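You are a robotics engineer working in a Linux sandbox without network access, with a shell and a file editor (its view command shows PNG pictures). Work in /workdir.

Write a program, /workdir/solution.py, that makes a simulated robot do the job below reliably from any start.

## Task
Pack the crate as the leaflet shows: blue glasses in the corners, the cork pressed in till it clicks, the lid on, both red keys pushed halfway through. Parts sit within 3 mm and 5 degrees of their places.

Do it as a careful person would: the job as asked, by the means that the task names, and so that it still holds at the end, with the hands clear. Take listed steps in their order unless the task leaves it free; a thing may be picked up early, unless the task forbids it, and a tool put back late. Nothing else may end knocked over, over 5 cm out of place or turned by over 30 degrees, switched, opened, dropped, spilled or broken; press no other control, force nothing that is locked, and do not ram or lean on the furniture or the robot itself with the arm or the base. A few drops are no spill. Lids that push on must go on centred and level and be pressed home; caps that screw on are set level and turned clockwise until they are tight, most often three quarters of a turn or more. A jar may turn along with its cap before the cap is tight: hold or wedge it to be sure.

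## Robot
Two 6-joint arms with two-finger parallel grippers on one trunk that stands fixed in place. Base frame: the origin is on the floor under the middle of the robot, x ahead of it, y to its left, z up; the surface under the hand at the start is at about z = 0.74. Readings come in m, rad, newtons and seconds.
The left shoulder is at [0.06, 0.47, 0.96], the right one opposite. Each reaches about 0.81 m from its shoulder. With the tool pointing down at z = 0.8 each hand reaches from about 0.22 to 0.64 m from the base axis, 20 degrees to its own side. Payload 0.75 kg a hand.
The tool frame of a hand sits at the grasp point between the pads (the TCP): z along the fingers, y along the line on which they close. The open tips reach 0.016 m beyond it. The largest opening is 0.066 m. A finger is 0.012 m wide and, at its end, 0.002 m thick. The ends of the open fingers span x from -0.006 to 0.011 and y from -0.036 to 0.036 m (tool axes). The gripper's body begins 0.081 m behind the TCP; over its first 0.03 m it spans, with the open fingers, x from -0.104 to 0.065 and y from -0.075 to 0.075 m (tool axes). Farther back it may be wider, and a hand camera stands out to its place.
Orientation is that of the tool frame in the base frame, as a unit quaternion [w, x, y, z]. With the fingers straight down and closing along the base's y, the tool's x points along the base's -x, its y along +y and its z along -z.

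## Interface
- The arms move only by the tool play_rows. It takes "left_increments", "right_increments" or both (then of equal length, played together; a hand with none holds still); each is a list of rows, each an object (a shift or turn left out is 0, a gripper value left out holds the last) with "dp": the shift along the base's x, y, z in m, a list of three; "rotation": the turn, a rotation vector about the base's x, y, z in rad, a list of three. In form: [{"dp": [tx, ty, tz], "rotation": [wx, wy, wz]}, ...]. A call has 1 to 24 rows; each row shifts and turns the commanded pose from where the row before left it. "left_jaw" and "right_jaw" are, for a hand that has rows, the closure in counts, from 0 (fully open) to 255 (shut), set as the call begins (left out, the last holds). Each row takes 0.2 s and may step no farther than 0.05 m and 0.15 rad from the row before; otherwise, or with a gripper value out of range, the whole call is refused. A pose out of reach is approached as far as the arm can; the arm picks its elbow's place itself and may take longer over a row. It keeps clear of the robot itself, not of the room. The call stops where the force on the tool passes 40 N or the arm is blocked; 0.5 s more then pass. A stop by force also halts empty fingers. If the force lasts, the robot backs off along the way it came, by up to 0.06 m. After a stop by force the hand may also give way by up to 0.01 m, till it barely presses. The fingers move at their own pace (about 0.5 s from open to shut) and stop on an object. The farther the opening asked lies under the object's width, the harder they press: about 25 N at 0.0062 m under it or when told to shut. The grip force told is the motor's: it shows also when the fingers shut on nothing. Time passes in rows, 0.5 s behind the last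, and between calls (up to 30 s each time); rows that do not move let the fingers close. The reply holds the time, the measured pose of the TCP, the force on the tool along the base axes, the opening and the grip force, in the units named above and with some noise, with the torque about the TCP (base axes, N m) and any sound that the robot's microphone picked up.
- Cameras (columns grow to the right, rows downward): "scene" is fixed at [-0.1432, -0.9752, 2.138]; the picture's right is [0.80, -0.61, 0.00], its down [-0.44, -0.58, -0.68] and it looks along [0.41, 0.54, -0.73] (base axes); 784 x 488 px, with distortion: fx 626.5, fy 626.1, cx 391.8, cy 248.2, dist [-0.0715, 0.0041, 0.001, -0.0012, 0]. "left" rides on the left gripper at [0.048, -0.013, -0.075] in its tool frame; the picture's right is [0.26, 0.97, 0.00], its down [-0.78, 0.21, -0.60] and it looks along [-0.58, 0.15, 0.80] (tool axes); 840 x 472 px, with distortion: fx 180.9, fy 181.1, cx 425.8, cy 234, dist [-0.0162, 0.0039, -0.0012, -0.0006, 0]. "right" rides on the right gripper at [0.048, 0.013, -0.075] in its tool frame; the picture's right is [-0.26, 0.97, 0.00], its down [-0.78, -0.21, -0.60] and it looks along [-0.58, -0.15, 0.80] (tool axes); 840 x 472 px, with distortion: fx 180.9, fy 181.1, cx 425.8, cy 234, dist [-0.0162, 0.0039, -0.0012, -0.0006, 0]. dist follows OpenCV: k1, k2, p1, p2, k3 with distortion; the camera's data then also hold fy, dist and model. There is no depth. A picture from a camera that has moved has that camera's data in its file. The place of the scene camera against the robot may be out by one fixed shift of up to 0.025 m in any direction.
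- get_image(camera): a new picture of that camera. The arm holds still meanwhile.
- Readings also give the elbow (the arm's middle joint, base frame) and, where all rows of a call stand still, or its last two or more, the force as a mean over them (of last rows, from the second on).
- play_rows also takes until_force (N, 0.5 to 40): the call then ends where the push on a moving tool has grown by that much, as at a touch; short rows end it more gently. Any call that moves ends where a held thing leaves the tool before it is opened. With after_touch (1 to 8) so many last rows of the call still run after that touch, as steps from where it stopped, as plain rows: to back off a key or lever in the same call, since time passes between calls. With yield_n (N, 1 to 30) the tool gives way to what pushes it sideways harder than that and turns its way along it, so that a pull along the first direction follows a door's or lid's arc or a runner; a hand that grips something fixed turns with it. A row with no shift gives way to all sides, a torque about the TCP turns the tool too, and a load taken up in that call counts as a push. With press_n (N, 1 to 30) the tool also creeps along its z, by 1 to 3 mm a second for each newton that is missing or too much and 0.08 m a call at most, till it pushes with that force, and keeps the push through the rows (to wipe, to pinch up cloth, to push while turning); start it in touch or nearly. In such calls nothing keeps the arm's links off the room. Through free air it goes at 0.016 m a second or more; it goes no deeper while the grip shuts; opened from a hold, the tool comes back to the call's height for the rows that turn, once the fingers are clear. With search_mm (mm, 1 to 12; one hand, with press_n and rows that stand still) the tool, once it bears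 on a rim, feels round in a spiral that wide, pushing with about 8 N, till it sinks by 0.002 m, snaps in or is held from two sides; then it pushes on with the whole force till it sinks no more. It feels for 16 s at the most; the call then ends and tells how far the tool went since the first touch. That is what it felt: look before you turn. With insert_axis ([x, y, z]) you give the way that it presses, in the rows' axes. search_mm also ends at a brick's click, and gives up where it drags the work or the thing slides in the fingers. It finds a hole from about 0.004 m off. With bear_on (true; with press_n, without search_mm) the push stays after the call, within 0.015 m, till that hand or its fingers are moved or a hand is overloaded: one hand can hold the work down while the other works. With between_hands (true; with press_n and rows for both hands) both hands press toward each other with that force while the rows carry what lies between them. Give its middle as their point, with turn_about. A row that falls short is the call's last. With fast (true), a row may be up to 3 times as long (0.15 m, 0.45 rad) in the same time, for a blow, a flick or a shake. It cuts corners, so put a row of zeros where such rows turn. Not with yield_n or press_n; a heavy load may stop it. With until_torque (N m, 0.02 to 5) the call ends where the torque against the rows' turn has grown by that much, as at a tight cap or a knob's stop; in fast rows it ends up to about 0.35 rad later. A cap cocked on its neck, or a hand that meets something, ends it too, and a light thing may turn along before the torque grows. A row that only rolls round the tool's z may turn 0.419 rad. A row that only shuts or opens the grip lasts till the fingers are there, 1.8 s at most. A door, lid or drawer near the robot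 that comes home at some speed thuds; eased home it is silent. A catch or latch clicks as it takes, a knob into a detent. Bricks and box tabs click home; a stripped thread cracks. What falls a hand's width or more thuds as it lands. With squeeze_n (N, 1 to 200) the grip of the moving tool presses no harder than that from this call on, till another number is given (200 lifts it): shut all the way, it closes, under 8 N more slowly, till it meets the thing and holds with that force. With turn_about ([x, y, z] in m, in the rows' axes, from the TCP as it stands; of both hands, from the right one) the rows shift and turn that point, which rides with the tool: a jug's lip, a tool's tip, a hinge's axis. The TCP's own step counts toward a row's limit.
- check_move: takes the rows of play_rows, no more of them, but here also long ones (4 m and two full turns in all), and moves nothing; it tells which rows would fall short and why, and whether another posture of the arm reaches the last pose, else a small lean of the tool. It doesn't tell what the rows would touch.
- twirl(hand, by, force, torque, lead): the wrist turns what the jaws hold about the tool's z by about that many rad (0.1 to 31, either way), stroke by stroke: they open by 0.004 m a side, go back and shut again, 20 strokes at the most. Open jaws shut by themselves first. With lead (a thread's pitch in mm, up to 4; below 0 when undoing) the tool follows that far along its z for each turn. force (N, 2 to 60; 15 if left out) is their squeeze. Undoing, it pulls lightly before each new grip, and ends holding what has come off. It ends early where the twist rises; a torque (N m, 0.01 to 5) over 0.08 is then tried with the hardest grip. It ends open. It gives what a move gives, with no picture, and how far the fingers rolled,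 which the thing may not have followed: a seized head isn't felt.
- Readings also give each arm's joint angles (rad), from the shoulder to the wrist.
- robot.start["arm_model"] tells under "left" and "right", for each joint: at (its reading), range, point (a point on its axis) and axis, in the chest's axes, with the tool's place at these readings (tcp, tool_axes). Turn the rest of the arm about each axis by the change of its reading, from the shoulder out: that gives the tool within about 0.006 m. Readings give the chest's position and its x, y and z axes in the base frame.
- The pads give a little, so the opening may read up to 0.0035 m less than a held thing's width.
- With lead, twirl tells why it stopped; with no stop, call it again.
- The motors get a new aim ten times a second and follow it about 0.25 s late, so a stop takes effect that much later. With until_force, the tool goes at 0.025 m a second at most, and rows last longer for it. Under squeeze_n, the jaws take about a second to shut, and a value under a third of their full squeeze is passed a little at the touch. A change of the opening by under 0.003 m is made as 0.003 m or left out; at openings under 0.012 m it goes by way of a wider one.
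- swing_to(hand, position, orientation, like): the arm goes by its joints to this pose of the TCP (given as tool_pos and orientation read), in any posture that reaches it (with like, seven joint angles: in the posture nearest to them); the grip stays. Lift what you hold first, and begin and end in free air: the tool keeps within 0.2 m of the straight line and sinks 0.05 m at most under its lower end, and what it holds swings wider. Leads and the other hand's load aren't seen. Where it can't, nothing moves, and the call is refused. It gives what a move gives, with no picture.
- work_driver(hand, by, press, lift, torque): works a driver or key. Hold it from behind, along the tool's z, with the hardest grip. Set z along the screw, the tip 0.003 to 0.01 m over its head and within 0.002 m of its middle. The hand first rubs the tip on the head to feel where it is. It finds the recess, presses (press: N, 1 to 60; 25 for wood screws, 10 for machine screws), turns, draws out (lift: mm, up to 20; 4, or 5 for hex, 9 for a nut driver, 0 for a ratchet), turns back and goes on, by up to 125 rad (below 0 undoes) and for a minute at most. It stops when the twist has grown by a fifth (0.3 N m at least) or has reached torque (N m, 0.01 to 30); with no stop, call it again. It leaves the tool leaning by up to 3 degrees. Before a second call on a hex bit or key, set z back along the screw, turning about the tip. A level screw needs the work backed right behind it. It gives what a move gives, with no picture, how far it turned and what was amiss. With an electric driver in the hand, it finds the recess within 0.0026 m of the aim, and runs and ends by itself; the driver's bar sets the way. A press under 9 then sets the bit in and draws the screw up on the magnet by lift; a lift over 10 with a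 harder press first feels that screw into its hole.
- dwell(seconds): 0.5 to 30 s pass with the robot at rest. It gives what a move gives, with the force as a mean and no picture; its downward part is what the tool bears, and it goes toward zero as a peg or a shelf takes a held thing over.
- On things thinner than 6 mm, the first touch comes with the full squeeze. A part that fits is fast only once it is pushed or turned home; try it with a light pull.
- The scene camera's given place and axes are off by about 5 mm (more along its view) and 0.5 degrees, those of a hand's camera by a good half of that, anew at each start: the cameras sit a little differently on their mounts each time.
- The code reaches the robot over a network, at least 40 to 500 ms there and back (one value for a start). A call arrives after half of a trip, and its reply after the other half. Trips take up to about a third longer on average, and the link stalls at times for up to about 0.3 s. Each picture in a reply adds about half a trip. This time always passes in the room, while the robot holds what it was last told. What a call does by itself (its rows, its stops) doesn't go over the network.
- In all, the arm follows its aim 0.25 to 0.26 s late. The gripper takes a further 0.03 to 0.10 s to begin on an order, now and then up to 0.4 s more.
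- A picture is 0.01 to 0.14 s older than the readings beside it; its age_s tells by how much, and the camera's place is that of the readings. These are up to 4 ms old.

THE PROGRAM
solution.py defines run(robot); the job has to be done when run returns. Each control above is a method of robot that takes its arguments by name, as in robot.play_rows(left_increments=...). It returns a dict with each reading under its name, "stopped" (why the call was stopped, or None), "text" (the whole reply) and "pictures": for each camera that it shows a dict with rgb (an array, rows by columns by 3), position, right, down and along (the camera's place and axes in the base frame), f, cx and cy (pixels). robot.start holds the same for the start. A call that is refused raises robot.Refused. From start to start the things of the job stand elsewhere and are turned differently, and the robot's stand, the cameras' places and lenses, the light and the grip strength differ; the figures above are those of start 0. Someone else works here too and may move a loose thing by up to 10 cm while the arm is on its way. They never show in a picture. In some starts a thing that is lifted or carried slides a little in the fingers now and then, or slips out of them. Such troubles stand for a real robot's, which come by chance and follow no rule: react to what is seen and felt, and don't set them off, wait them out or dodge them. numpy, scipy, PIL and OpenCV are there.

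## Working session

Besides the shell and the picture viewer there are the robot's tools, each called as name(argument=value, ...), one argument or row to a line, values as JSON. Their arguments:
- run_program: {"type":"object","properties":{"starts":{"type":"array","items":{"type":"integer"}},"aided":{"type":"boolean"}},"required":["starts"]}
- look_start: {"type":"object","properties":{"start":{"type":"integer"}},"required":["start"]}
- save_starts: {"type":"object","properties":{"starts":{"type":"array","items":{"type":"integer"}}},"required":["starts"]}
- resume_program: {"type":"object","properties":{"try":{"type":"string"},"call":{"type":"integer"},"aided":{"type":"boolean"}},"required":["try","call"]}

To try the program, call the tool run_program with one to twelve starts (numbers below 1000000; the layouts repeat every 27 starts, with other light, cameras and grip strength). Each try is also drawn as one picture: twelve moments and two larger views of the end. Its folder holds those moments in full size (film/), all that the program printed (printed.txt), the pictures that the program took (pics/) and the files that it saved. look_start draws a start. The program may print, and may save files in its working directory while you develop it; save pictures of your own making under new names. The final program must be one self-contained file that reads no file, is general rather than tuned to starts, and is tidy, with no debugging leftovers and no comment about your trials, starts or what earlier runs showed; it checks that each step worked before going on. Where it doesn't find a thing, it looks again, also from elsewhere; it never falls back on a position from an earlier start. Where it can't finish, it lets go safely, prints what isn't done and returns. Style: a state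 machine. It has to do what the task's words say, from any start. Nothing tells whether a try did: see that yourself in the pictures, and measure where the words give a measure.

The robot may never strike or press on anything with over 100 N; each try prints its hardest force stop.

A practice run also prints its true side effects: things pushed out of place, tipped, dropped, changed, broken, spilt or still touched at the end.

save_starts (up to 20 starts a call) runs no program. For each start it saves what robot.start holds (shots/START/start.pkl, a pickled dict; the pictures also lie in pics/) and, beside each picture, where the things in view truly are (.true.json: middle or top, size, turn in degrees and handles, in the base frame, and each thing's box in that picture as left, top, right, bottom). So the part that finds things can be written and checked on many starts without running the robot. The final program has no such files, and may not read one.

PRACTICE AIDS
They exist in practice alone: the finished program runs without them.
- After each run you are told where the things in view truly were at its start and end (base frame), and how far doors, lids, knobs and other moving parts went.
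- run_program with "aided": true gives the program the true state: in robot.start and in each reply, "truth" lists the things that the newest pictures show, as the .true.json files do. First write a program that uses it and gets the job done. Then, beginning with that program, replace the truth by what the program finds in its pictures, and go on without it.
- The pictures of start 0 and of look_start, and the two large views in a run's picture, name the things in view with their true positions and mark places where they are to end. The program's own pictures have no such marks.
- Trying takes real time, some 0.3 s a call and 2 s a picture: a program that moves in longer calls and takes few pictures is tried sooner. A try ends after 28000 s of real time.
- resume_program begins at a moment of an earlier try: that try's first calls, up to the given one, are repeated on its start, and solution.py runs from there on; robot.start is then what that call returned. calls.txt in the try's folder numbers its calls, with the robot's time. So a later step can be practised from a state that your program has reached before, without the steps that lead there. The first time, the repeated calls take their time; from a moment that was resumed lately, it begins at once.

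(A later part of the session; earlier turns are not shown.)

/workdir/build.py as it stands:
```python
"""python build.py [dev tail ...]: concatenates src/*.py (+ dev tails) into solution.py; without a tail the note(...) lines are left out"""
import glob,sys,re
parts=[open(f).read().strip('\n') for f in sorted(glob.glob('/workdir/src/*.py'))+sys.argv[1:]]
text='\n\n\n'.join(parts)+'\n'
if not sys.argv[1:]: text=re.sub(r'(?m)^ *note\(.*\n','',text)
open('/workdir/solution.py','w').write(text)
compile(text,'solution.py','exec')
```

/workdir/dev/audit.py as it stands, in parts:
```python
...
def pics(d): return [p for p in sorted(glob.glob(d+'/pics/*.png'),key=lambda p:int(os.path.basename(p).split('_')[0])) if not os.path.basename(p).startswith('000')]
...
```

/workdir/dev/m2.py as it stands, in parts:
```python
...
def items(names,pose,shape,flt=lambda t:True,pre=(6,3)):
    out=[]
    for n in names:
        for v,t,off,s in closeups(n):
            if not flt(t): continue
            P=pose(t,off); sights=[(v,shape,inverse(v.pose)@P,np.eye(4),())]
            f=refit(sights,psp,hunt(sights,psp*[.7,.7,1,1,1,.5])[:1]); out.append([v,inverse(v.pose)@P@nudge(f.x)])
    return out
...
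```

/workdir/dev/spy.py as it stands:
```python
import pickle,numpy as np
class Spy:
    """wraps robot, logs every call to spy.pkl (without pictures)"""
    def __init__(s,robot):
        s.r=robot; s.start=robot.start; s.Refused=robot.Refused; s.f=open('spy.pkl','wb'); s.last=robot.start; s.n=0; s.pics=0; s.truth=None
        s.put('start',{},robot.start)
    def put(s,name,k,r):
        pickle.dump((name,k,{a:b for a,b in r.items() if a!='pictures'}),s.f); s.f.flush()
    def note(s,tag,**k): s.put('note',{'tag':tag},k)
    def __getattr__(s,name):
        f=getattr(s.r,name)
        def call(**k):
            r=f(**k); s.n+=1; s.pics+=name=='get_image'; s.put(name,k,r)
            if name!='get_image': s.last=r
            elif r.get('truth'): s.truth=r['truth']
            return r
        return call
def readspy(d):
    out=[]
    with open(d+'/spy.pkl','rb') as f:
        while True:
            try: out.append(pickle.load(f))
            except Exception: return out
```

View /workdir/v/a.png

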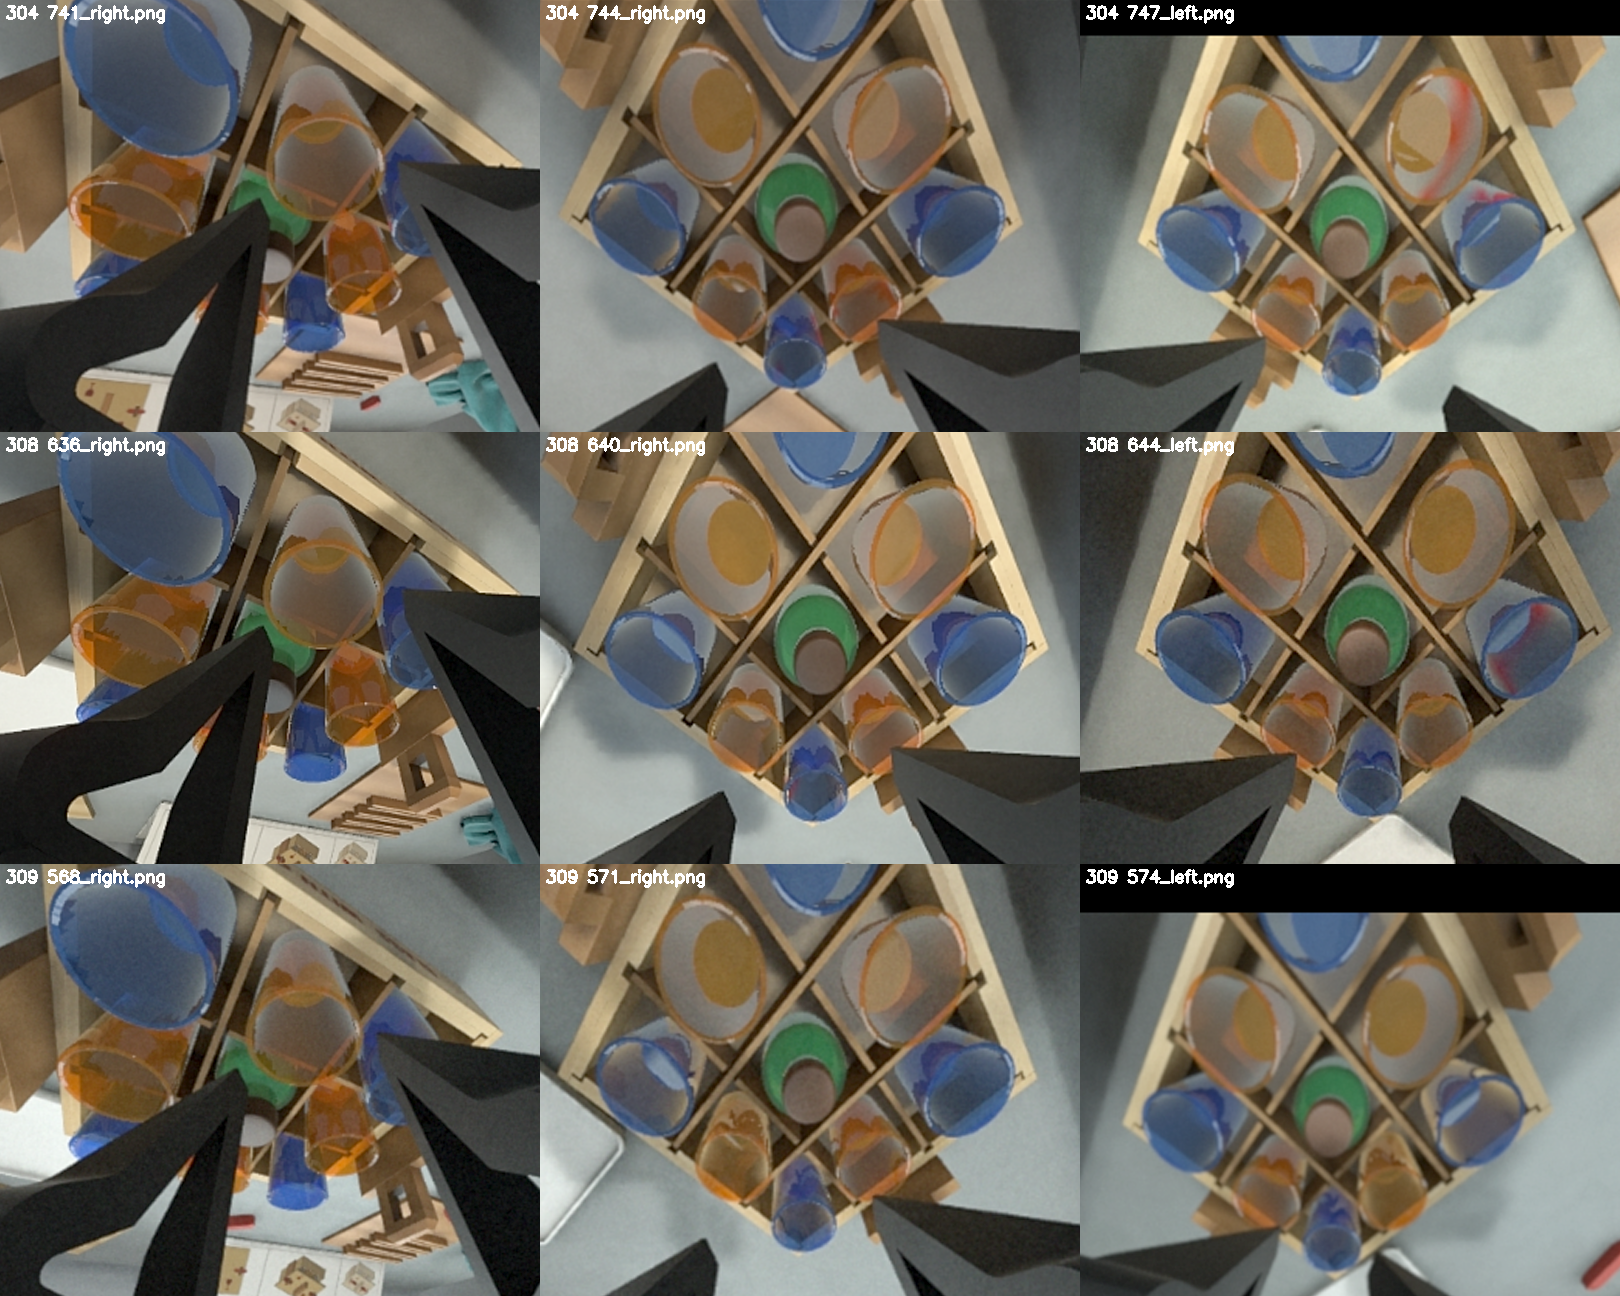

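View /workdir/runs/026_start310/film.png

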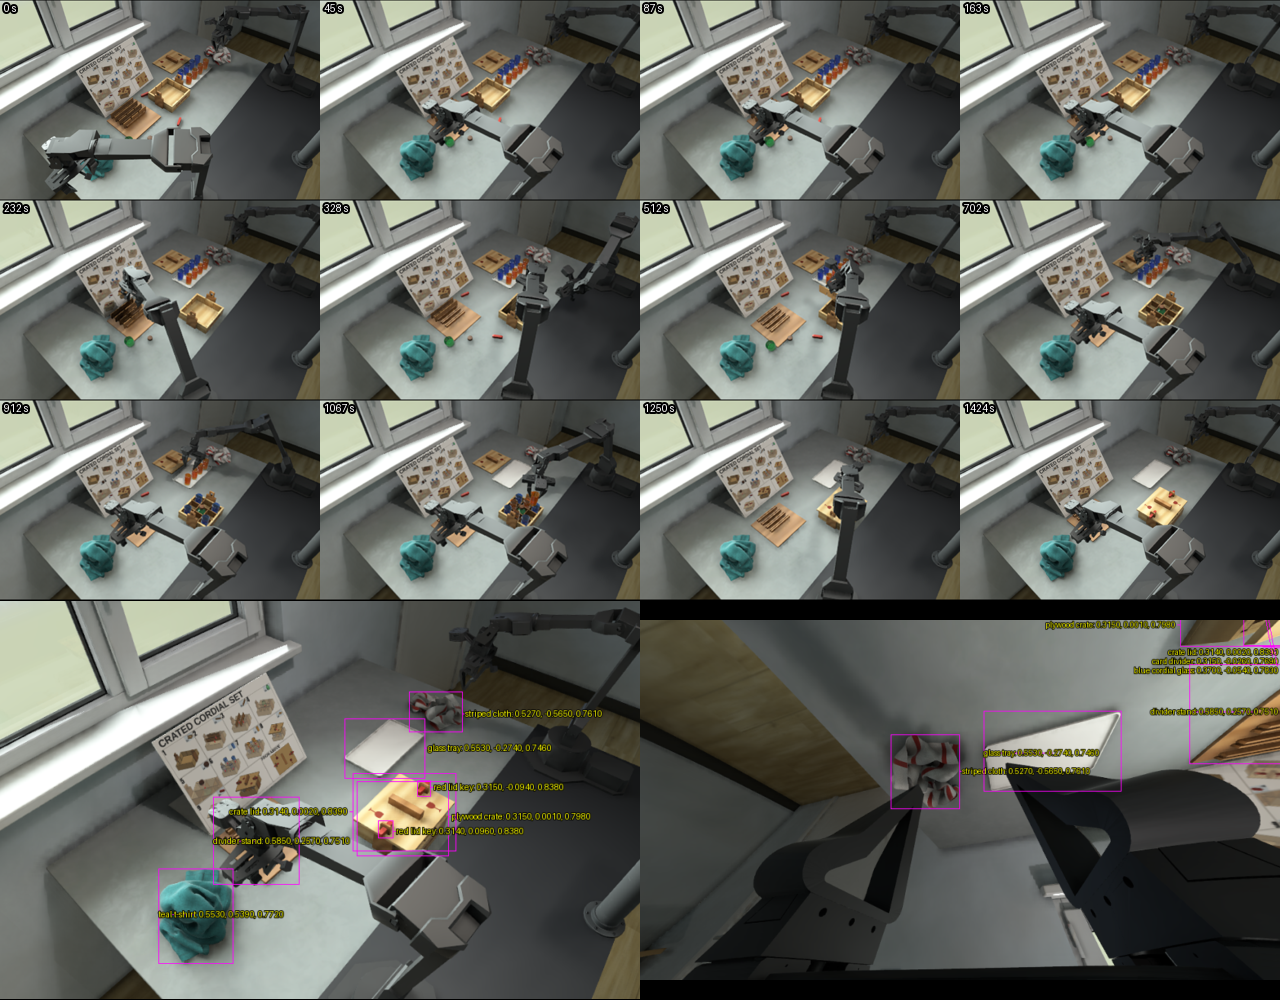

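```bash
cd /workdir; cat src/e_arm.py; head -3 runs/026_start310/calls.txt; awk '{print $4}' runs/026_start310/calls.txt | sort | uniq -c
```

```text
# ---------------------------------------------------------------- arms

SHOULDER = np.array([0.06, 0.47, 0.96])
UPPER_ARM, ELBOW_OFFSET, FOREARM, WRIST = 0.30594, 0.1974, 0.3, 0.1997
JOINT_LOW = np.array([-3.0, -1.7, 0.3, -2.6, 0.15, -3.0])
JOINT_HIGH = np.array([3.0, 1.205, 3.0, 2.6, 2.1, 3.0])
TURNABOUT = np.array([1, 1, 3, 2, 2, 2]) * MM
STIFFNESS = np.array([240, 240, 200, 140, 140, 100])
FULL_OPENING = 0.066
FLICK = np.array([0, 0, 0, 0, 0, 0.017])  # more than the dead band of the robot's own solver, which then solves anew


def about_z(angle):
    c, s = np.cos(angle), np.sin(angle)
    return np.array([[c, -s, 0], [s, c, 0], [0, 0, 1]])


def about_y(angle):
    c, s = np.cos(angle), np.sin(angle)
    return np.array([[c, 0, s], [0, 1, 0], [-s, 0, c]])


def pointing(heading, lean=0.0, roll=0.0):
    """Tool axes: fingers down, leaning towards the heading, then rolled about themselves."""
    return about_z(heading) @ about_y(np.pi - lean) @ about_z(roll)


class Arm:
    """One arm. It takes and gives true poses; the motors' readings and soft joints stay inside."""

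    def __init__(self, robot, hand):
        self.robot, self.hand = robot, hand
        self.side = 1 if hand == "left" else -1
        self.shoulder = SHOULDER * (1, self.side, 1)
        self.signs = np.array([-1, 1, 1, -1, 1, -1]) if hand == "left" else np.ones(6)
        self.errors = np.zeros(9)
        axes = np.array([[0.256 * self.side, 0.96666, 0], [-0.7759, 0.20527 * self.side, -0.5965],
                         [-0.5765, 0.1531 * self.side, 0.8026]])
        self.mount = frame((0.048, -0.013 * self.side, -0.075), turn(turn_of(axes.T)))
        self.learnt = np.zeros((2, 6))
        self.slack = np.zeros(6)
        self.aim = self.view = self.other = None
        self.calls = 0  # since the robot's aim was last known exactly; it drifts a little with each
        self.heard, self.gentle = "", False
        self._read(robot.start)

    # -- kinematics

    def _forward(self, joints):
        waist = about_z(joints[0])
        forearm = waist @ about_y(joints[1] + joints[2])
        axes = forearm @ about_z(joints[3]) @ about_y(joints[4]) @ about_z(joints[5])
        upper = waist @ about_y(joints[1] + ELBOW_OFFSET)[:, 2]
        return frame(self.shoulder + UPPER_ARM * upper + FOREARM * forearm[:, 2] + WRIST * axes[:, 2], axes)

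    def _jacobian(self, joints, point=(0, 0, 0)):
        here = self._forward(joints) @ frame(point)
        return np.array([difference(self._forward(joints + step) @ frame(point), here)
                         for step in np.eye(6) * 1e-5]).T / 1e-5

    def pose_at(self, joints, errors=None):
        """The tool's true pose at these readings; `errors` are joint offsets and the stand's shift."""
        errors = self.errors if errors is None else errors
        return shifted(self._forward(joints + errors[:6]), errors[6:])

    @property
    def pose(self):
        return self.pose_at(self.joints)

    def stretch(self, pose):
        """Distance from the shoulder to the wrist."""
        return size(pose[:3, 3] - WRIST * pose[:3, 2] - self.shoulder - self.errors[6:])

    def solve(self, pose, reach=0.603):
        """The readings at which the tool truly has this pose, or None."""
        wrist = pose[:3, 3] - WRIST * pose[:3, 2] - self.shoulder - self.errors[6:]
        span = size(wrist)
        if not 0.12 < span < reach:
            return None
        waist, slope = np.arctan2(wrist[1], wrist[0]), np.arccos(wrist[2] / span)
        upper = slope - np.arccos((UPPER_ARM**2 + span**2 - FOREARM**2) / (2 * UPPER_ARM * span)) - ELBOW_OFFSET
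        fore = slope + np.arccos((FOREARM**2 + span**2 - UPPER_ARM**2) / (2 * FOREARM * span))
        rest = (about_z(waist) @ about_y(fore)).T @ pose[:3, :3]
        angles = np.arctan2(rest[1, 2], rest[0, 2]), tilt_of(rest), np.arctan2(rest[2, 1], -rest[2, 0])
        joints = np.array([waist, upper, fore - upper, *angles]) - self.errors[:6]
        return joints if (joints > JOINT_LOW).all() and (joints < JOINT_HIGH).all() else None

    def strain(self, pose):
        """How awkward a pose is: 0 for an easy one, infinite for one out of reach."""
        joints, stretch = self.solve(pose, 0.6), self.stretch(pose)
        if joints is None or stretch < 0.27 or joints[4] < 0.25 or abs(joints[3]) > 2.4 or abs(joints[5]) > 2.8:
            return np.inf
        excess = [(stretch - 0.56) / 0.025, (0.38 - stretch) / 0.05, (0.9 - joints[4]) / 0.4, abs(joints[5]) - 1.6]
        return (np.clip(excess, 0, None) ** 2).sum()

    def heading(self, point):
        return np.arctan2(point[1] - self.shoulder[1], point[0] - self.shoulder[0])

    # -- soft joints

    def _read(self, reply):
        joints = np.delete(reply[self.hand + "_joint angles"], 2) * self.signs
        miss = reply[self.hand + "_tool_pos"] - self._forward(joints)[:3, 3]
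        self.joints = joints + np.linalg.pinv(self._jacobian(joints)[:3], 0.05) @ miss
        self.opening = reply[self.hand + "_grip_width"]
        self.heard += str(reply.get("heard") or "")
        self.reply = reply

    def _call(self, control, **arguments):
        """Uses a control of the robot. Its reply tells of both arms."""
        reply = control(**arguments)
        self._read(reply)
        self.other._read(reply)

    def _lag(self, joints, slack):
        """How far the aim must lead each joint; `slack` is -1 or 1 for a joint that moves that way."""
        forearm = FOREARM * np.sin(joints[1] + joints[2])
        wrist = UPPER_ARM * np.sin(joints[1] + ELBOW_OFFSET) + forearm
        back = np.array([-2.7, -3.6 - 85 * wrist, -6.6 - 25 * forearm, -2.5, -5, -3]) * MM + self.learnt[0]
        ahead = np.array([2.9, 8 - 25 * wrist, 1, 2.3, 1, 3.2]) * MM + self.learnt[1]
        return (back + ahead) / 2 + slack * (ahead - back) / 2

    def _send(self, aims, **options):
        """Plays the aims as rows, split where one would be too long."""
        rows = []
        for aim in aims:
            step = difference(self._forward(aim), self._forward(self.aim))
            count = int(max(size(step[:3]) / 0.049, size(step[3:]) / 0.147)) + 1
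            rows += [{"dp": (step[:3] / count).tolist(), "rotation": (step[3:] / count).tolist()}] * count
            self.aim = aim
        for first in range(0, len(rows), 24):
            self._call(self.robot.play_rows, **{self.hand + "_increments": rows[first:first + 24]}, **options)
            self.calls += 1
            if self.reply["stopped"]:
                self.slack = np.zeros(6)
                self.aim = self.joints + self._lag(self.joints, self.slack)
                raise Trouble(f"the {self.hand} arm was stopped: {self.reply['stopped']}")

    def follow(self, path, free=True):
        """Goes along a list of readings, leading each joint by its lag."""
        before, aims, travel = self.joints, [], np.zeros(6)
        extra = self.aim - before - self._lag(before, self.slack)
        for joints in path:
            step = joints - before
            travel = np.where(step * travel < 0, 0, travel) + step
            slack = (self.slack + step / TURNABOUT).clip(-1, 1)
            if not aims and abs(slack - self.slack)[1] > 0.7:
                aims += [before + self._lag(before, 0.85 * slack) + extra] * 2
            extra = extra * np.exp(-abs(step) / 0.04)
            self.slack, before = slack, joints
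            aims.append(joints + self._lag(joints, slack) + extra)
        self._send(aims + aims[-1:])
        if size(difference(self.pose_at(path[-1]), self.pose)[:3]) > 0.025:
            self.swing(self.joints)
            raise Trouble(f"the {self.hand} arm fell short")
        if free and abs(travel[1]) > 0.05:
            self.learnt[int(travel[1] > 0), 1] += 0.4 * np.clip(path[-1][1] - self.joints[1], -0.02, 0.02)

    def straight(self, pose, pace, sag=0.0):
        """Readings every `pace` on the straight way to a pose, or None. `sag` lowers it, to bear on what is beneath."""
        here, step = shifted(self.pose, -sag * EZ), difference(pose, self.pose)
        count = int(max(size(step[:3]) / pace, size(step[3:]) / (5 * pace))) + 1
        path = [self.solve(stepped(here, step * (k + 1) / count), 0.6055) for k in range(count)]
        return None if any(joints is None for joints in path) else path

    def line(self, pose, pace=0.015, free=True, sag=0.0):
        path = self.straight(pose, pace, sag)
        if not path:
            raise Trouble(f"the {self.hand} arm cannot go straight there")
        self.follow(path, free)

    def sweep(self, start, goal):
        """Readings on the way between two sets of them, eased at both ends."""
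        step = difference(self.pose_at(goal), self.pose_at(start))
        count = int(max(size(step[:3]) / 0.028, size(step[3:]) / 0.1, size(goal - start) / 0.13)) + 2
        share = np.arange(1, count + 1) / count
        return list(start + np.outer(share - np.sin(2 * np.pi * share) / 14, goal - start))

    def creep(self, pose, point, across=0.9 * MM, lever=0.03):
        """Comes down onto a pose in small steps, unless held up; the wrist takes out the sideways miss at a point."""
        scale, owed = np.array([1, 1, 0.1]), 0
        for _ in range(12):
            here = self.pose @ frame(point)
            miss = difference(pose @ frame(point), here)
            if miss[2] > -1.2 * MM and size(miss[:2]) + lever * abs(miss[5]) < across or owed > 8 * MM:
                break
            slopes = self._jacobian(self.joints + self.errors[:6], point)
            onward = np.r_[miss[:2] * (size(miss[:2]) > 3 * MM), np.clip(miss[2] + 0.8 * MM, -2.5 * MM, 0), 0, 0, 0]
            step = np.linalg.solve(slopes.T @ slopes + 0.02**2 * np.eye(6), slopes.T @ onward)
            wrist, wanted = slopes[[0, 1, 5], 3:] * scale[:, None], (miss - onward)[[0, 1, 5]] * scale
            step[3:] += 0.6 * np.linalg.solve(wrist.T @ wrist + 0.03**2 * np.eye(3), wrist.T @ wanted).clip(-0.02, 0.02)
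            aim = self.aim + step
            self._send([aim - FLICK, aim, aim])
            owed = max(owed + apply(self.pose, point)[2] - here[2, 3] - onward[2], 0)
            across += 0.05 * MM

    def press(self, force, point):
        """Bears straight down at a point of the tool for a moment."""
        rest = self.aim
        give = -force * self._jacobian(self.joints + self.errors[:6], point)[2] / STIFFNESS
        self._send([rest + give * share for share in (*np.arange(1, 9) / 8, 1, 1, 1, 0.6, 0.3, 0, 0)])

    def swing(self, joints):
        """Lets the robot swing the arm through free air, which also makes its aim known."""
        aim = joints + self._lag(joints, 0)
        pose, like = self._forward(aim), np.insert(aim * self.signs, 2, 0)
        quaternion = np.roll(Rotation.from_matrix(pose[:3, :3]).as_quat(), 1)
        self._call(self.robot.swing_to, hand=self.hand, position=pose[:3, 3].tolist(),
                   orientation=quaternion.tolist(), like=like.tolist())
        self.aim, self.slack, self.calls = aim, np.zeros(6), 0

    def jaws(self, opening, gently=False):
        options = {self.hand + "_jaw": int(np.clip(round(255 * (1 - opening / FULL_OPENING)), 0, 255))}
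        if gently != self.gentle:
            options["squeeze_n"], self.gentle = 10 if gently else 200, gently
        self._send([self.aim] * (8 if gently else 4), **options)

    def grips(self, width):
        squeezing = self.reply[self.hand + "_finger_force"] > 3
        return squeezing and max(width - 4.5 * MM, 0.6 * MM) < self.opening < width + 3.5 * MM

    # -- camera

    def look(self):
        picture = self.robot.get_image(camera=self.hand)["pictures"][self.hand]
        self.view = self.place_view(View(picture), self.joints, self.opening)
        return self.view

    def place_view(self, view, joints, opening):
        """Gives a view its camera's pose, as far as the arm's errors are known by now."""
        view.arm, view.joints, view.opening = self, joints, opening
        view.pose = self.pose_at(joints) @ self.mount
        view.screens = [(fingers(round(opening / MM)), inverse(self.mount))]
        return view
1 1.7 s swing_to
2 3.2 s swing_to
3 6.5 s play_rows
    181 get_image
    556 play_rows
     19 swing_to
```

```bash
cd /workdir/dev; cat > sheet.py <<'E'
"""python sheet.py 026_start310 first last [cols]: thumbnails of the program's pictures (indices, may be negative)"""
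from audit import *
d='/workdir/runs/'+sys.argv[1]; P=pics(d); a,b=int(sys.argv[2]),int(sys.argv[3]); cols=int(sys.argv[4]) if sys.argv[4:] else 6
calls=[l.split() for l in open(d+'/calls.txt') if 'get_image' in l]
T=[]; w=1800//cols
for k in list(range(len(P)))[a:b or None]:
    im=cv2.imread(P[k])[0:400,130:730]; t=cv2.resize((255*(im/255.)**.75).astype(np.uint8),(w,w*2//3),interpolation=cv2.INTER_AREA)
    cv2.putText(t,f'{k} c{calls[k][0]} {float(calls[k][1]):.0f}s '+('L' if 'left' in P[k] else 'R'),(3,14),0,.5,(0,255,255),1); T.append(t)
while len(T)%cols: T.append(T[0]*0)
cv2.imwrite('/workdir/v/a.png',np.vstack([np.hstack(T[i:i+cols]) for i in range(0,len(T),cols)]))
E
python sheet.py 026_start310 -42 0 7
```

```text
(no output)
```

View /workdir/v/a.png

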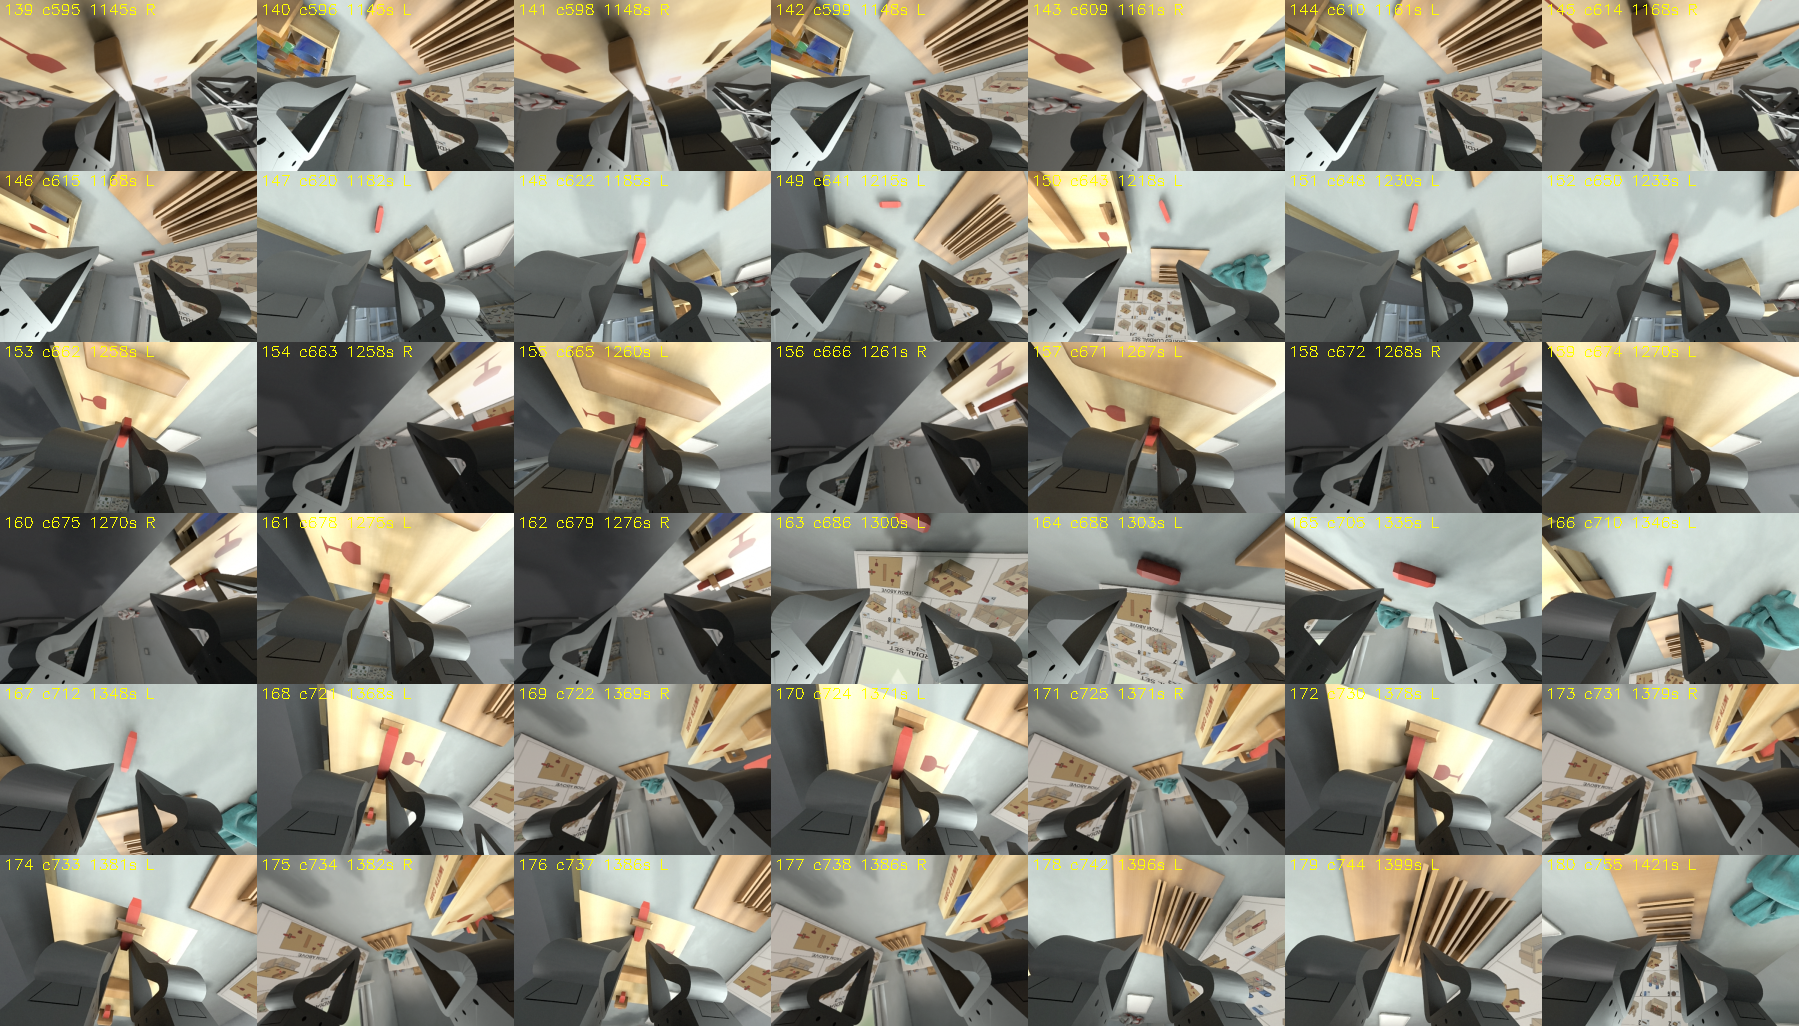

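```bash
cd /workdir; sed -n 620,662p runs/026_start310/calls.txt | awk '{printf "%s:%s:%s ", $1,$2,substr($4,1,4)}'; echo; cat dev/x3.py | head -70; cd dev; python sheet.py 026_start310 147 153 3
```

```text
620:1181.8:get_ 621:1185.0:play 622:1185.2:get_ 623:1187.2:play 624:1188.6:play 625:1189.9:play 626:1191.3:play 627:1192.6:play 628:1193.9:play 629:1195.3:play 630:1196.6:play 631:1198.0:play 632:1199.3:play 633:1200.7:play 634:1202.0:play 635:1203.4:play 636:1204.3:play 637:1205.9:play 638:1208.6:play 639:1210.4:play 640:1214.3:play 641:1214.6:get_ 642:1218.0:play 643:1218.3:get_ 644:1220.2:play 645:1226.5:play 646:1228.0:play 647:1229.8:play 648:1230.0:get_ 649:1232.6:play 650:1232.8:get_ 651:1234.7:play 652:1236.0:play 653:1237.3:play 654:1238.7:play 655:1240.4:play 656:1242.5:play 657:1244.7:play 658:1245.7:swin 659:1250.0:play 660:1255.9:play 661:1257.2:play 662:1257.5:get_ 
import sys,time,pickle,traceback,os,re; sys.path.insert(0,'/workdir/dev')
from spy import Spy
np.set_printoptions(precision=1,suppress=True,linewidth=200,formatter={'float':lambda x:'%.1f'%x})
U=np.repeat([MM,DEG],3); _print=print
Arm.force=property(lambda s:np.array(s.reply[s.hand+'_force']))
def _save(job,state,path):
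    names={id(v):k for k,v in globals().items() if isinstance(v,(Shape,type))}; names.update({id(v):'Kinds.'+k for k,v in vars(Kinds).items() if isinstance(v,Kind)})
    class P(pickle.Pickler):
        def persistent_id(s,o):
            if o is job.robot: return 'robot'
            if isinstance(o,np.ndarray) and o.size>200000: return 'none'
            if getattr(o,'__name__','')=='note' and callable(o): return 'none'
            if isinstance(o,(Shape,type,Kind)) and id(o) in names: return names[id(o)]
    with open(path,'wb') as f: P(f).dump((job,state))
def _load(path,robot):
    class Un(pickle.Unpickler):
        def persistent_load(s,k): return robot if k=='robot' else None if k=='none' else eval(k)
    return Un(open(path,'rb')).load()
def run(robot):
    robot=Spy(robot); log=open('log.txt','w'); state=None
    def note(*w):
        _print('%4d %3d %4.0f'%(robot.n,robot.pics,robot.last['time']),*w,file=log,flush=True)
        if w[0]=='trouble:' and not isinstance(w[1],Trouble): _print(traceback.format_exc(),file=log,flush=True)
    if robot.start.get('time',robot.start['pictures'] and 1)>0.5:
        start=re.search(r'start(\d+)',os.getcwd()).group(1)
        path=[l.strip() for l in open('/workdir/dev/resume.txt') if f'start{start}/' in l][-1]
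        job,state=_load(path,robot); robot.n=int(os.path.basename(path).split('_')[0]); robot.last={'time':0}
    else:
        job=Job(robot)
        exec(open('/workdir/dev/mode.py').read(),globals()); globals().get('setup',lambda j:0)(job)
    globals()['note']=globals()['print']=note; os.makedirs('ck',exist_ok=True)
    def wrap_state(name):
        f=getattr(Job,name)
        def g(self):
            _save(self,name,'ck/%d_%s.pkl'%(robot.n,name)); r=f(self)
            if name in('check','put_down') and robot.truth:
                thing=self.plan.thing; T=robot.truth; c=[t for t in T if 'plywood crate' in t['name']]
                t=min((t for t in T if t['name']!='plywood crate'),key=lambda t:size(t['centre']-thing.middle))
                if c and name=='check':
                    C=nearest_alike(Kinds.crate,flat(*c[0]['centre'][:2],yaw=(c[0]['yaw']+90)*DEG),self.crate.pose)
                    note('  TRUE',t['name'],apply(inverse(C),t['centre'])/MM,'yaw',wrap(t['yaw']-c[0]['yaw'],180),'tilt',t['tilt'],'crate',difference(self.crate.pose,C)[[0,1,5]]/(MM,MM,DEG))
                else: note('  TRUE',t['name'],np.array(t['centre'])/MM,t['yaw'],t['tilt'])
            return r
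        g.__name__=name; setattr(Job,name,g)
    for name in('choose','carry','enter','check','put_down','recover','search','inspect','tidy','finish'): wrap_state(name)
    follow=Arm.follow
    def f2(self,path,free=True):
        follow(self,path,free)
        short=size(difference(self.pose_at(path[-1]),self.pose)[:3])
        if short>.009: note('  short',self.hand,round(short/MM),free,self.pose[:3,3]/MM)
    Arm.follow=f2
    job.state=getattr(job,state or 'wake')
    try: job.run()
    except Exception: note(traceback.format_exc())
    import resource; note('END cpu',time.process_time(),'MB',resource.getrusage(0).ru_maxrss//1000)
```

View /workdir/v/a.png

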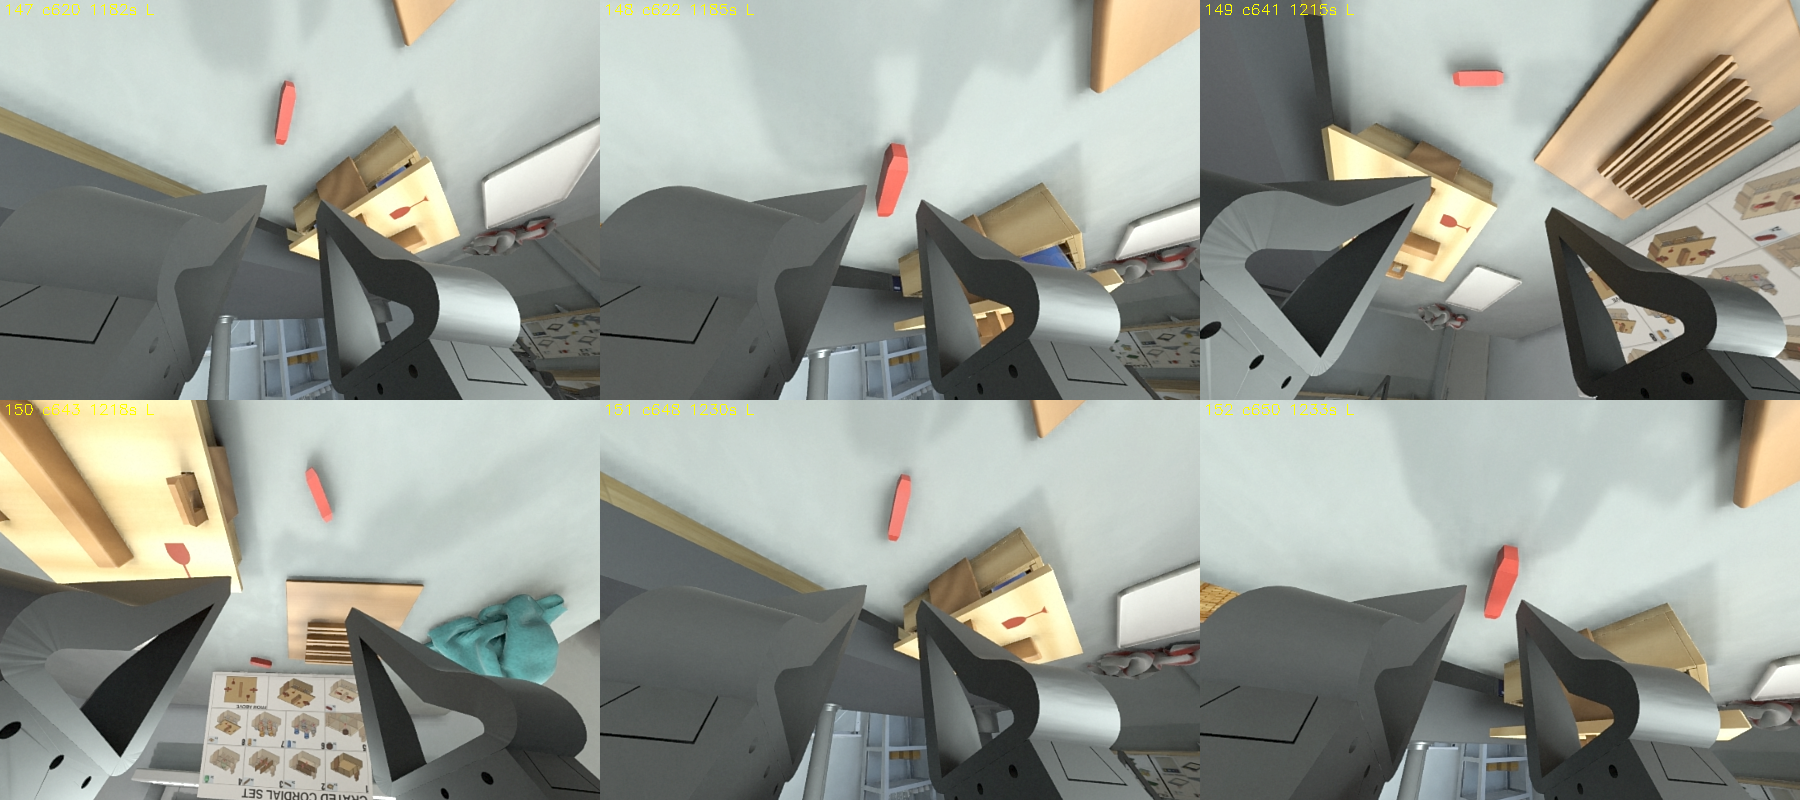

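```bash
cd /workdir; cat > dev/f1.py <<'E'
import glob,re,numpy as np
R=[]
for d in sorted(glob.glob('/workdir/runs/02[0-5]_*')+glob.glob('/workdir/runs/019_*')):
    prev=None;take=''
    for l in open(d+'/log.txt'):
        w=l.split()
        if len(w)<4 or not w[0].isdigit(): continue
        if w[3]=='take': take=' '.join(w[4:])[:95]
        if w[3] in('shut','down','brink','seated'):
            v=re.findall(r'\[([^\]]*)\]',l); f=np.array(v[-1].split(),float)
            R.append((np.linalg.norm(f),w[3],d[-12:],int(w[0]),int(w[0])-prev,v[0],f,take))
        prev=int(w[0])
for k in('shut','down','brink','seated'):
    S=sorted([r for r in R if r[1]==k],key=lambda r:-r[0]); print(k,len(S),'median %.1f'%np.median([r[0] for r in S]),'calls>=13:',sum(r[4]>=13 for r in S))
    for r in S[:7 if k=='shut' else 3]: print('  %.0f'%r[0],*r[2:])
E
python dev/f1.py | cut -c1-230; cat dev/q1.py
```

```text
shut 1223 median 4.2 calls>=13: 0
  14 023_start187 227 4 1.1 0.2 0.2 -0.3 0.0 0.1 [ 1.7  1.9 13.9] flask left 3.8 [307.1 428.2 769.7] lean 20 stretch 0.307 to [315.4 7.2 747.5]
  14 020_start124 235 4 0.0 -0.4 0.3 0.2 -0.1 0.1 [-3.4  0.4 13.1] flask left 0.8 [428.0 473.8 774.5] lean 5 stretch 0.353 to [315.2 -0.9 747.5]
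  13 /019_start84 244 5 1.2 0.7 0.3 -0.6 -0.2 0.0 [-2.2  2.  13.1] flask left 0.0 [448.3 423.0 775.8] lean 21 stretch 0.408 to [317.0 1.3 747.5]
  13 024_start198 243 4 0.5 1.0 0.9 0.1 0.3 0.3 [ 1.6  0.2 13.2] flask left 3.2 [289.5 341.3 768.8] lean 20 stretch 0.315 to [314.0 1.4 747.5]
  13 020_start117 229 5 0.2 -0.2 -0.4 0.0 -0.0 0.0 [-0.3 -0.3 12.8] flask left 3.4 [291.2 340.3 769.9] lean 19 stretch 0.312 to [315.8 2.1 747.5]
  13 024_start194 228 4 -0.6 0.5 0.6 -0.3 -0.2 0.3 [ 0.8 -1.1 12.6] flask left 0.0 [448.8 357.0 779.3] lean 2 stretch 0.415 to [315.7 2.3 747.5]
  12 020_start122 229 5 -1.1 -0.3 -0.1 0.5 -0.1 0.3 [-2.3  0.5 12. ] flask left 0.4 [416.6 461.4 771.5] lean 4 stretch 0.361 to [313.3 1.8 747.5]
down 59 median 2.0 calls>=13: 2
  15 023_start181 62 12 -0.9 -1.1 -2.3 0.0 0.6 0.0 [-2.  -1.3 14.9] key right 2.6 [358.6 -74.3 748.0] lean 0 stretch 0.497 to [330.0 -200.0 748.0]
  15 024_start194 614 13 -1.0 0.3 -1.1 0.1 0.4 0.2 [-0.8  4.  14.4] key left 7.7 [633.6 138.6 748.4] lean 25 stretch 0.58 to [330.0 260.0 748.0]
  12 025_start230 219 15 -1.2 1.7 -1.7 0.6 -0.4 -0.1 [-1.9  0.5 11.8] key left 16.9 [652.2 59.6 748.2] lean 46 stretch 0.576 to [330.0 200.0 748.0]
brink 572 median 1.9 calls>=13: 0
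  13 024_start195 643 10 0.1 -0.9 0.9 -0.7 -0.2 -0.4 [ 1.3 -2.  12.8] key left 2.7 [374.2 230.4 750.6] lean 5 stretch 0.443 to [314.9 -89.3 837.0]
  13 020_start123 683 4 0.1 1.0 0.1 -0.2 -0.1 -0.1 [ 0.8 -0.5 12.8] key left 2.0 [329.6 260.9 747.2] lean 10 stretch 0.4 to [314.6 92.4 837.0]
  11 021_start130 663 3 -0.6 -0.1 0.1 0.2 0.3 0.2 [ 0.9 -2.2 10.3] key left 2.1 [331.0 199.9 747.5] lean 10 stretch 0.404 to [316.9 98.3 837.0]
seated 1017 median 4.0 calls>=13: 0
  16 020_start117 335 9 1.9 1.3 1.6 0.7 -0.7 -0.1 [ 0.4 -0.5 16.4] corked flask right 0.1 [315.7 -0.6 782.6] lean 0 stretch 0.541 to [315.6 2.1 747.5]
  15 023_start189 343 12 0.4 -1.1 1.1 -0.1 -0.1 0.0 [ 2.1 -2.8 14.8] corked flask left 0.2 [314.7 0.7 781.6] lean 10 stretch 0.527 to [317.6 1.7 747.5]
  14 /019_start67 436 10 0.2 1.1 1.3 0.0 -0.4 0.0 [ 0.2  1.3 13.5] corked flask right 0.2 [314.9 -0.4 782.3] lean 0 stretch 0.546 to [315.2 -2.7 747.5]
import sys,numpy as np
from spy import readspy
np.set_printoptions(precision=3,suppress=True,linewidth=200)
L=[l for l in readspy('/workdir/runs/'+sys.argv[1]) if l[0]!='note']
h=sys.argv[2]
for n in range(int(sys.argv[3]),int(sys.argv[4])+1):
    name,k,r=L[n]
    if name=='get_image': continue
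    rows=k.get(h+'_increments',[])
    print(n,name,len(rows),'sum',np.sum([x['dp'] for x in rows],0) if rows else '', 'pos',np.array(r[h+'_tool_pos']),'F',r[h+'_force'],'q',np.array(r[h+'_joint angles']),r['stopped'],r.get('heard'))
    if r['stopped']:
        for x in rows: print('   ',np.array(x['dp'])*1000,np.array(x['rotation']))
```

```bash
cd /workdir; cat > solution.py <<'E'
def run(robot):
    r = robot.start
    print({k: v for k, v in r.items() if k.startswith("left") or k in ("time", "stopped")})
    for _ in range(8):
        r = robot.play_rows(left_increments=[{"dp": [0, 0, 0.003]}, {}, {}])
        print(r["left_tool_pos"], r["left_force"], r["left_joint angles"], r["stopped"])
E
```

```text
(no output)
```

resume_program(
  try="026_start310",
  call=635,
)

```text
start 310: the program ran to its end; ended at 1214 s after 8 calls; force stops 0; side effects: none; picture: runs/027_start310/film.png
truly, at the start (base frame, m): plywood crate middle [0.54, 0.0, 0.798], turned -90.0 degrees; crate lid middle [0.746, -0.294, 0.757], turned -91.0 degrees; card divider middle [0.571, 0.259, 0.769], turned -91.0 degrees; card divider middle [0.605, 0.258, 0.769], turned -91.0 degrees; card divider middle [0.639, 0.258, 0.769], turned -91.0 degrees; card divider middle [0.673, 0.257, 0.769], turned -91.0 degrees; green flask middle [0.487, 0.39, 0.773], turned 133.0 degrees; red lid key middle [0.663, 0.083, 0.748], turned 72.0 degrees; red lid key middle [0.378, 0.118, 0.748], turned 110.0 degrees; blue cordial glass middle [0.585, -0.175, 0.779], turned 90.0 degrees; blue cordial glass middle [0.586, -0.241, 0.779], turned 90.0 degrees; blue cordial glass middle [0.586, -0.307, 0.779], turned 90.0 degrees; blue cordial glass middle [0.587, -0.373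, 0.779], turned 90.0 degrees; orange cordial glass middle [0.519, -0.175, 0.779], turned 90.0 degrees; orange cordial glass middle [0.52, -0.241, 0.779], turned 90.0 degrees; orange cordial glass middle [0.52, -0.307, 0.779], turned 90.0 degrees
truly, at the end (base frame, m): plywood crate middle [0.315, 0.001, 0.798], turned -90.0 degrees; crate lid middle [0.314, 0.002, 0.839], turned -90.0 degrees; card divider middle [0.315, -0.026, 0.769], turned 0.0 degrees; green flask middle [0.315, 0.002, 0.777], turned -53.0 degrees; red lid key middle [0.663, 0.083, 0.748], turned 72.0 degrees; red lid key middle [0.326, 0.202, 0.748], turned 30.0 degrees; blue cordial glass middle [0.37, -0.054, 0.783], turned 180.0 degrees; cork stopper middle [0.315, 0.002, 0.809], turned 99.0 degrees; divider stand middle [0.543, 0.265, 0.751], turned -91.0 degrees; striped cloth middle [0.527, -0.565, 0.761], its own corners [[0.633, -0.551, 0.753], [0.6, -0.643, 0.741], [0.522, -0.616, 0.788], [0.464, -0.469, 0.741]], 25% lying open; glass tray middle [0.553, -0.274, 0.746], turned -90.0 degrees; teal t-shirt middle [0.553, 0.539, 0.772], its own corners (two of the hem, then the upper outer ends) [[0.474, 0.535, 0.741], [0.546, 0.543, 0.741], [0.602, 0.441, 0.741], [0.498, 0.616, 0.741]], the middle of its top edge [0.637, 0.516, 0.745], 20% lying open
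{'stopped': None, 'time': 1203.4, 'left_tool_pos': [0.3363, 0.2092, 0.7576], 'left_orientation': [0.106, 0.955, 0.234, -0.148], 'left_force': [-11.4, 5.3, 25.6], 'left_wrist_torque': [0.5, 0.32, 0.18], 'left_grip_width': 0.0308, 'left_finger_force': 3.4, 'left_joint angles': [0.569, 0.543, 0.0, 1.965, 0.538, 0.761, -2.51], 'left_elbow': [0.2342, 0.3591, 1.1859], "left joints allow a turn about the tool's z of": [0.524, -5.585]}
[0.3362, 0.2092, 0.7576] [-10.1, 5.0, 22.5] [0.569, 0.543, 0.0, 1.965, 0.538, 0.763, -2.51] None
[0.336, 0.2094, 0.7576] [-8.6, 0.5, 16.4] [0.569, 0.543, 0.0, 1.965, 0.536, 0.763, -2.51] None
[0.3358, 0.2095, 0.7576] [-4.0, -2.2, 10.6] [0.571, 0.543, 0.0, 1.965, 0.534, 0.764, -2.51] None
[0.3359, 0.2096, 0.7577] [-4.1, -3.3, 5.0] [0.571, 0.543, 0.0, 1.965, 0.531, 0.764, -2.51] None
[0.336, 0.2105, 0.7577] [-0.5, -4.2, 2.0] [0.571, 0.543, 0.0, 1.963, 0.522, 0.766, -2.51] None
[0.336, 0.2123, 0.7578] [0.6, -2.0, -0.8] [0.569, 0.541, 0.0, 1.963, 0.513, 0.771, -2.508] None
[0.3357, 0.2146, 0.7578] [0.3, -0.7, -2.4] [0.565, 0.541, 0.0, 1.965, 0.506, 0.778, -2.503] None
[0.3356, 0.2144, 0.761] [1.7, -0.8, -2.6] [0.565, 0.532, 0.0, 1.965, 0.501, 0.785, -2.498] None
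```

```bash
cd /workdir; python build.py; cmp solution.py bak/solution_ctx12_a.py && echo restored
cd dev; python - <<'E'
import glob
for s in (304,308,310):
    L=[l.split() for l in open(f'/workdir/runs/026_start{s}/calls.txt')]
    G=[(k,int(l[0]),float(l[1])) for k,l in enumerate([l for l in L if l[3]=='get_image'])]
    print(s,len(G),[(int(b[0]),round(float(b[1])-float(a[1]))) for a,b in zip(L,L[1:]) if float(b[1])-float(a[1])>11])
E
python sheet.py 026_start304 100 160 10
```

```text
restored
304 213 [(40, 30), (113, 26), (321, 33), (331, 33), (638, 22), (692, 12)]
308 174 [(39, 30), (593, 12)]
310 181 [(41, 29), (580, 12)]
```

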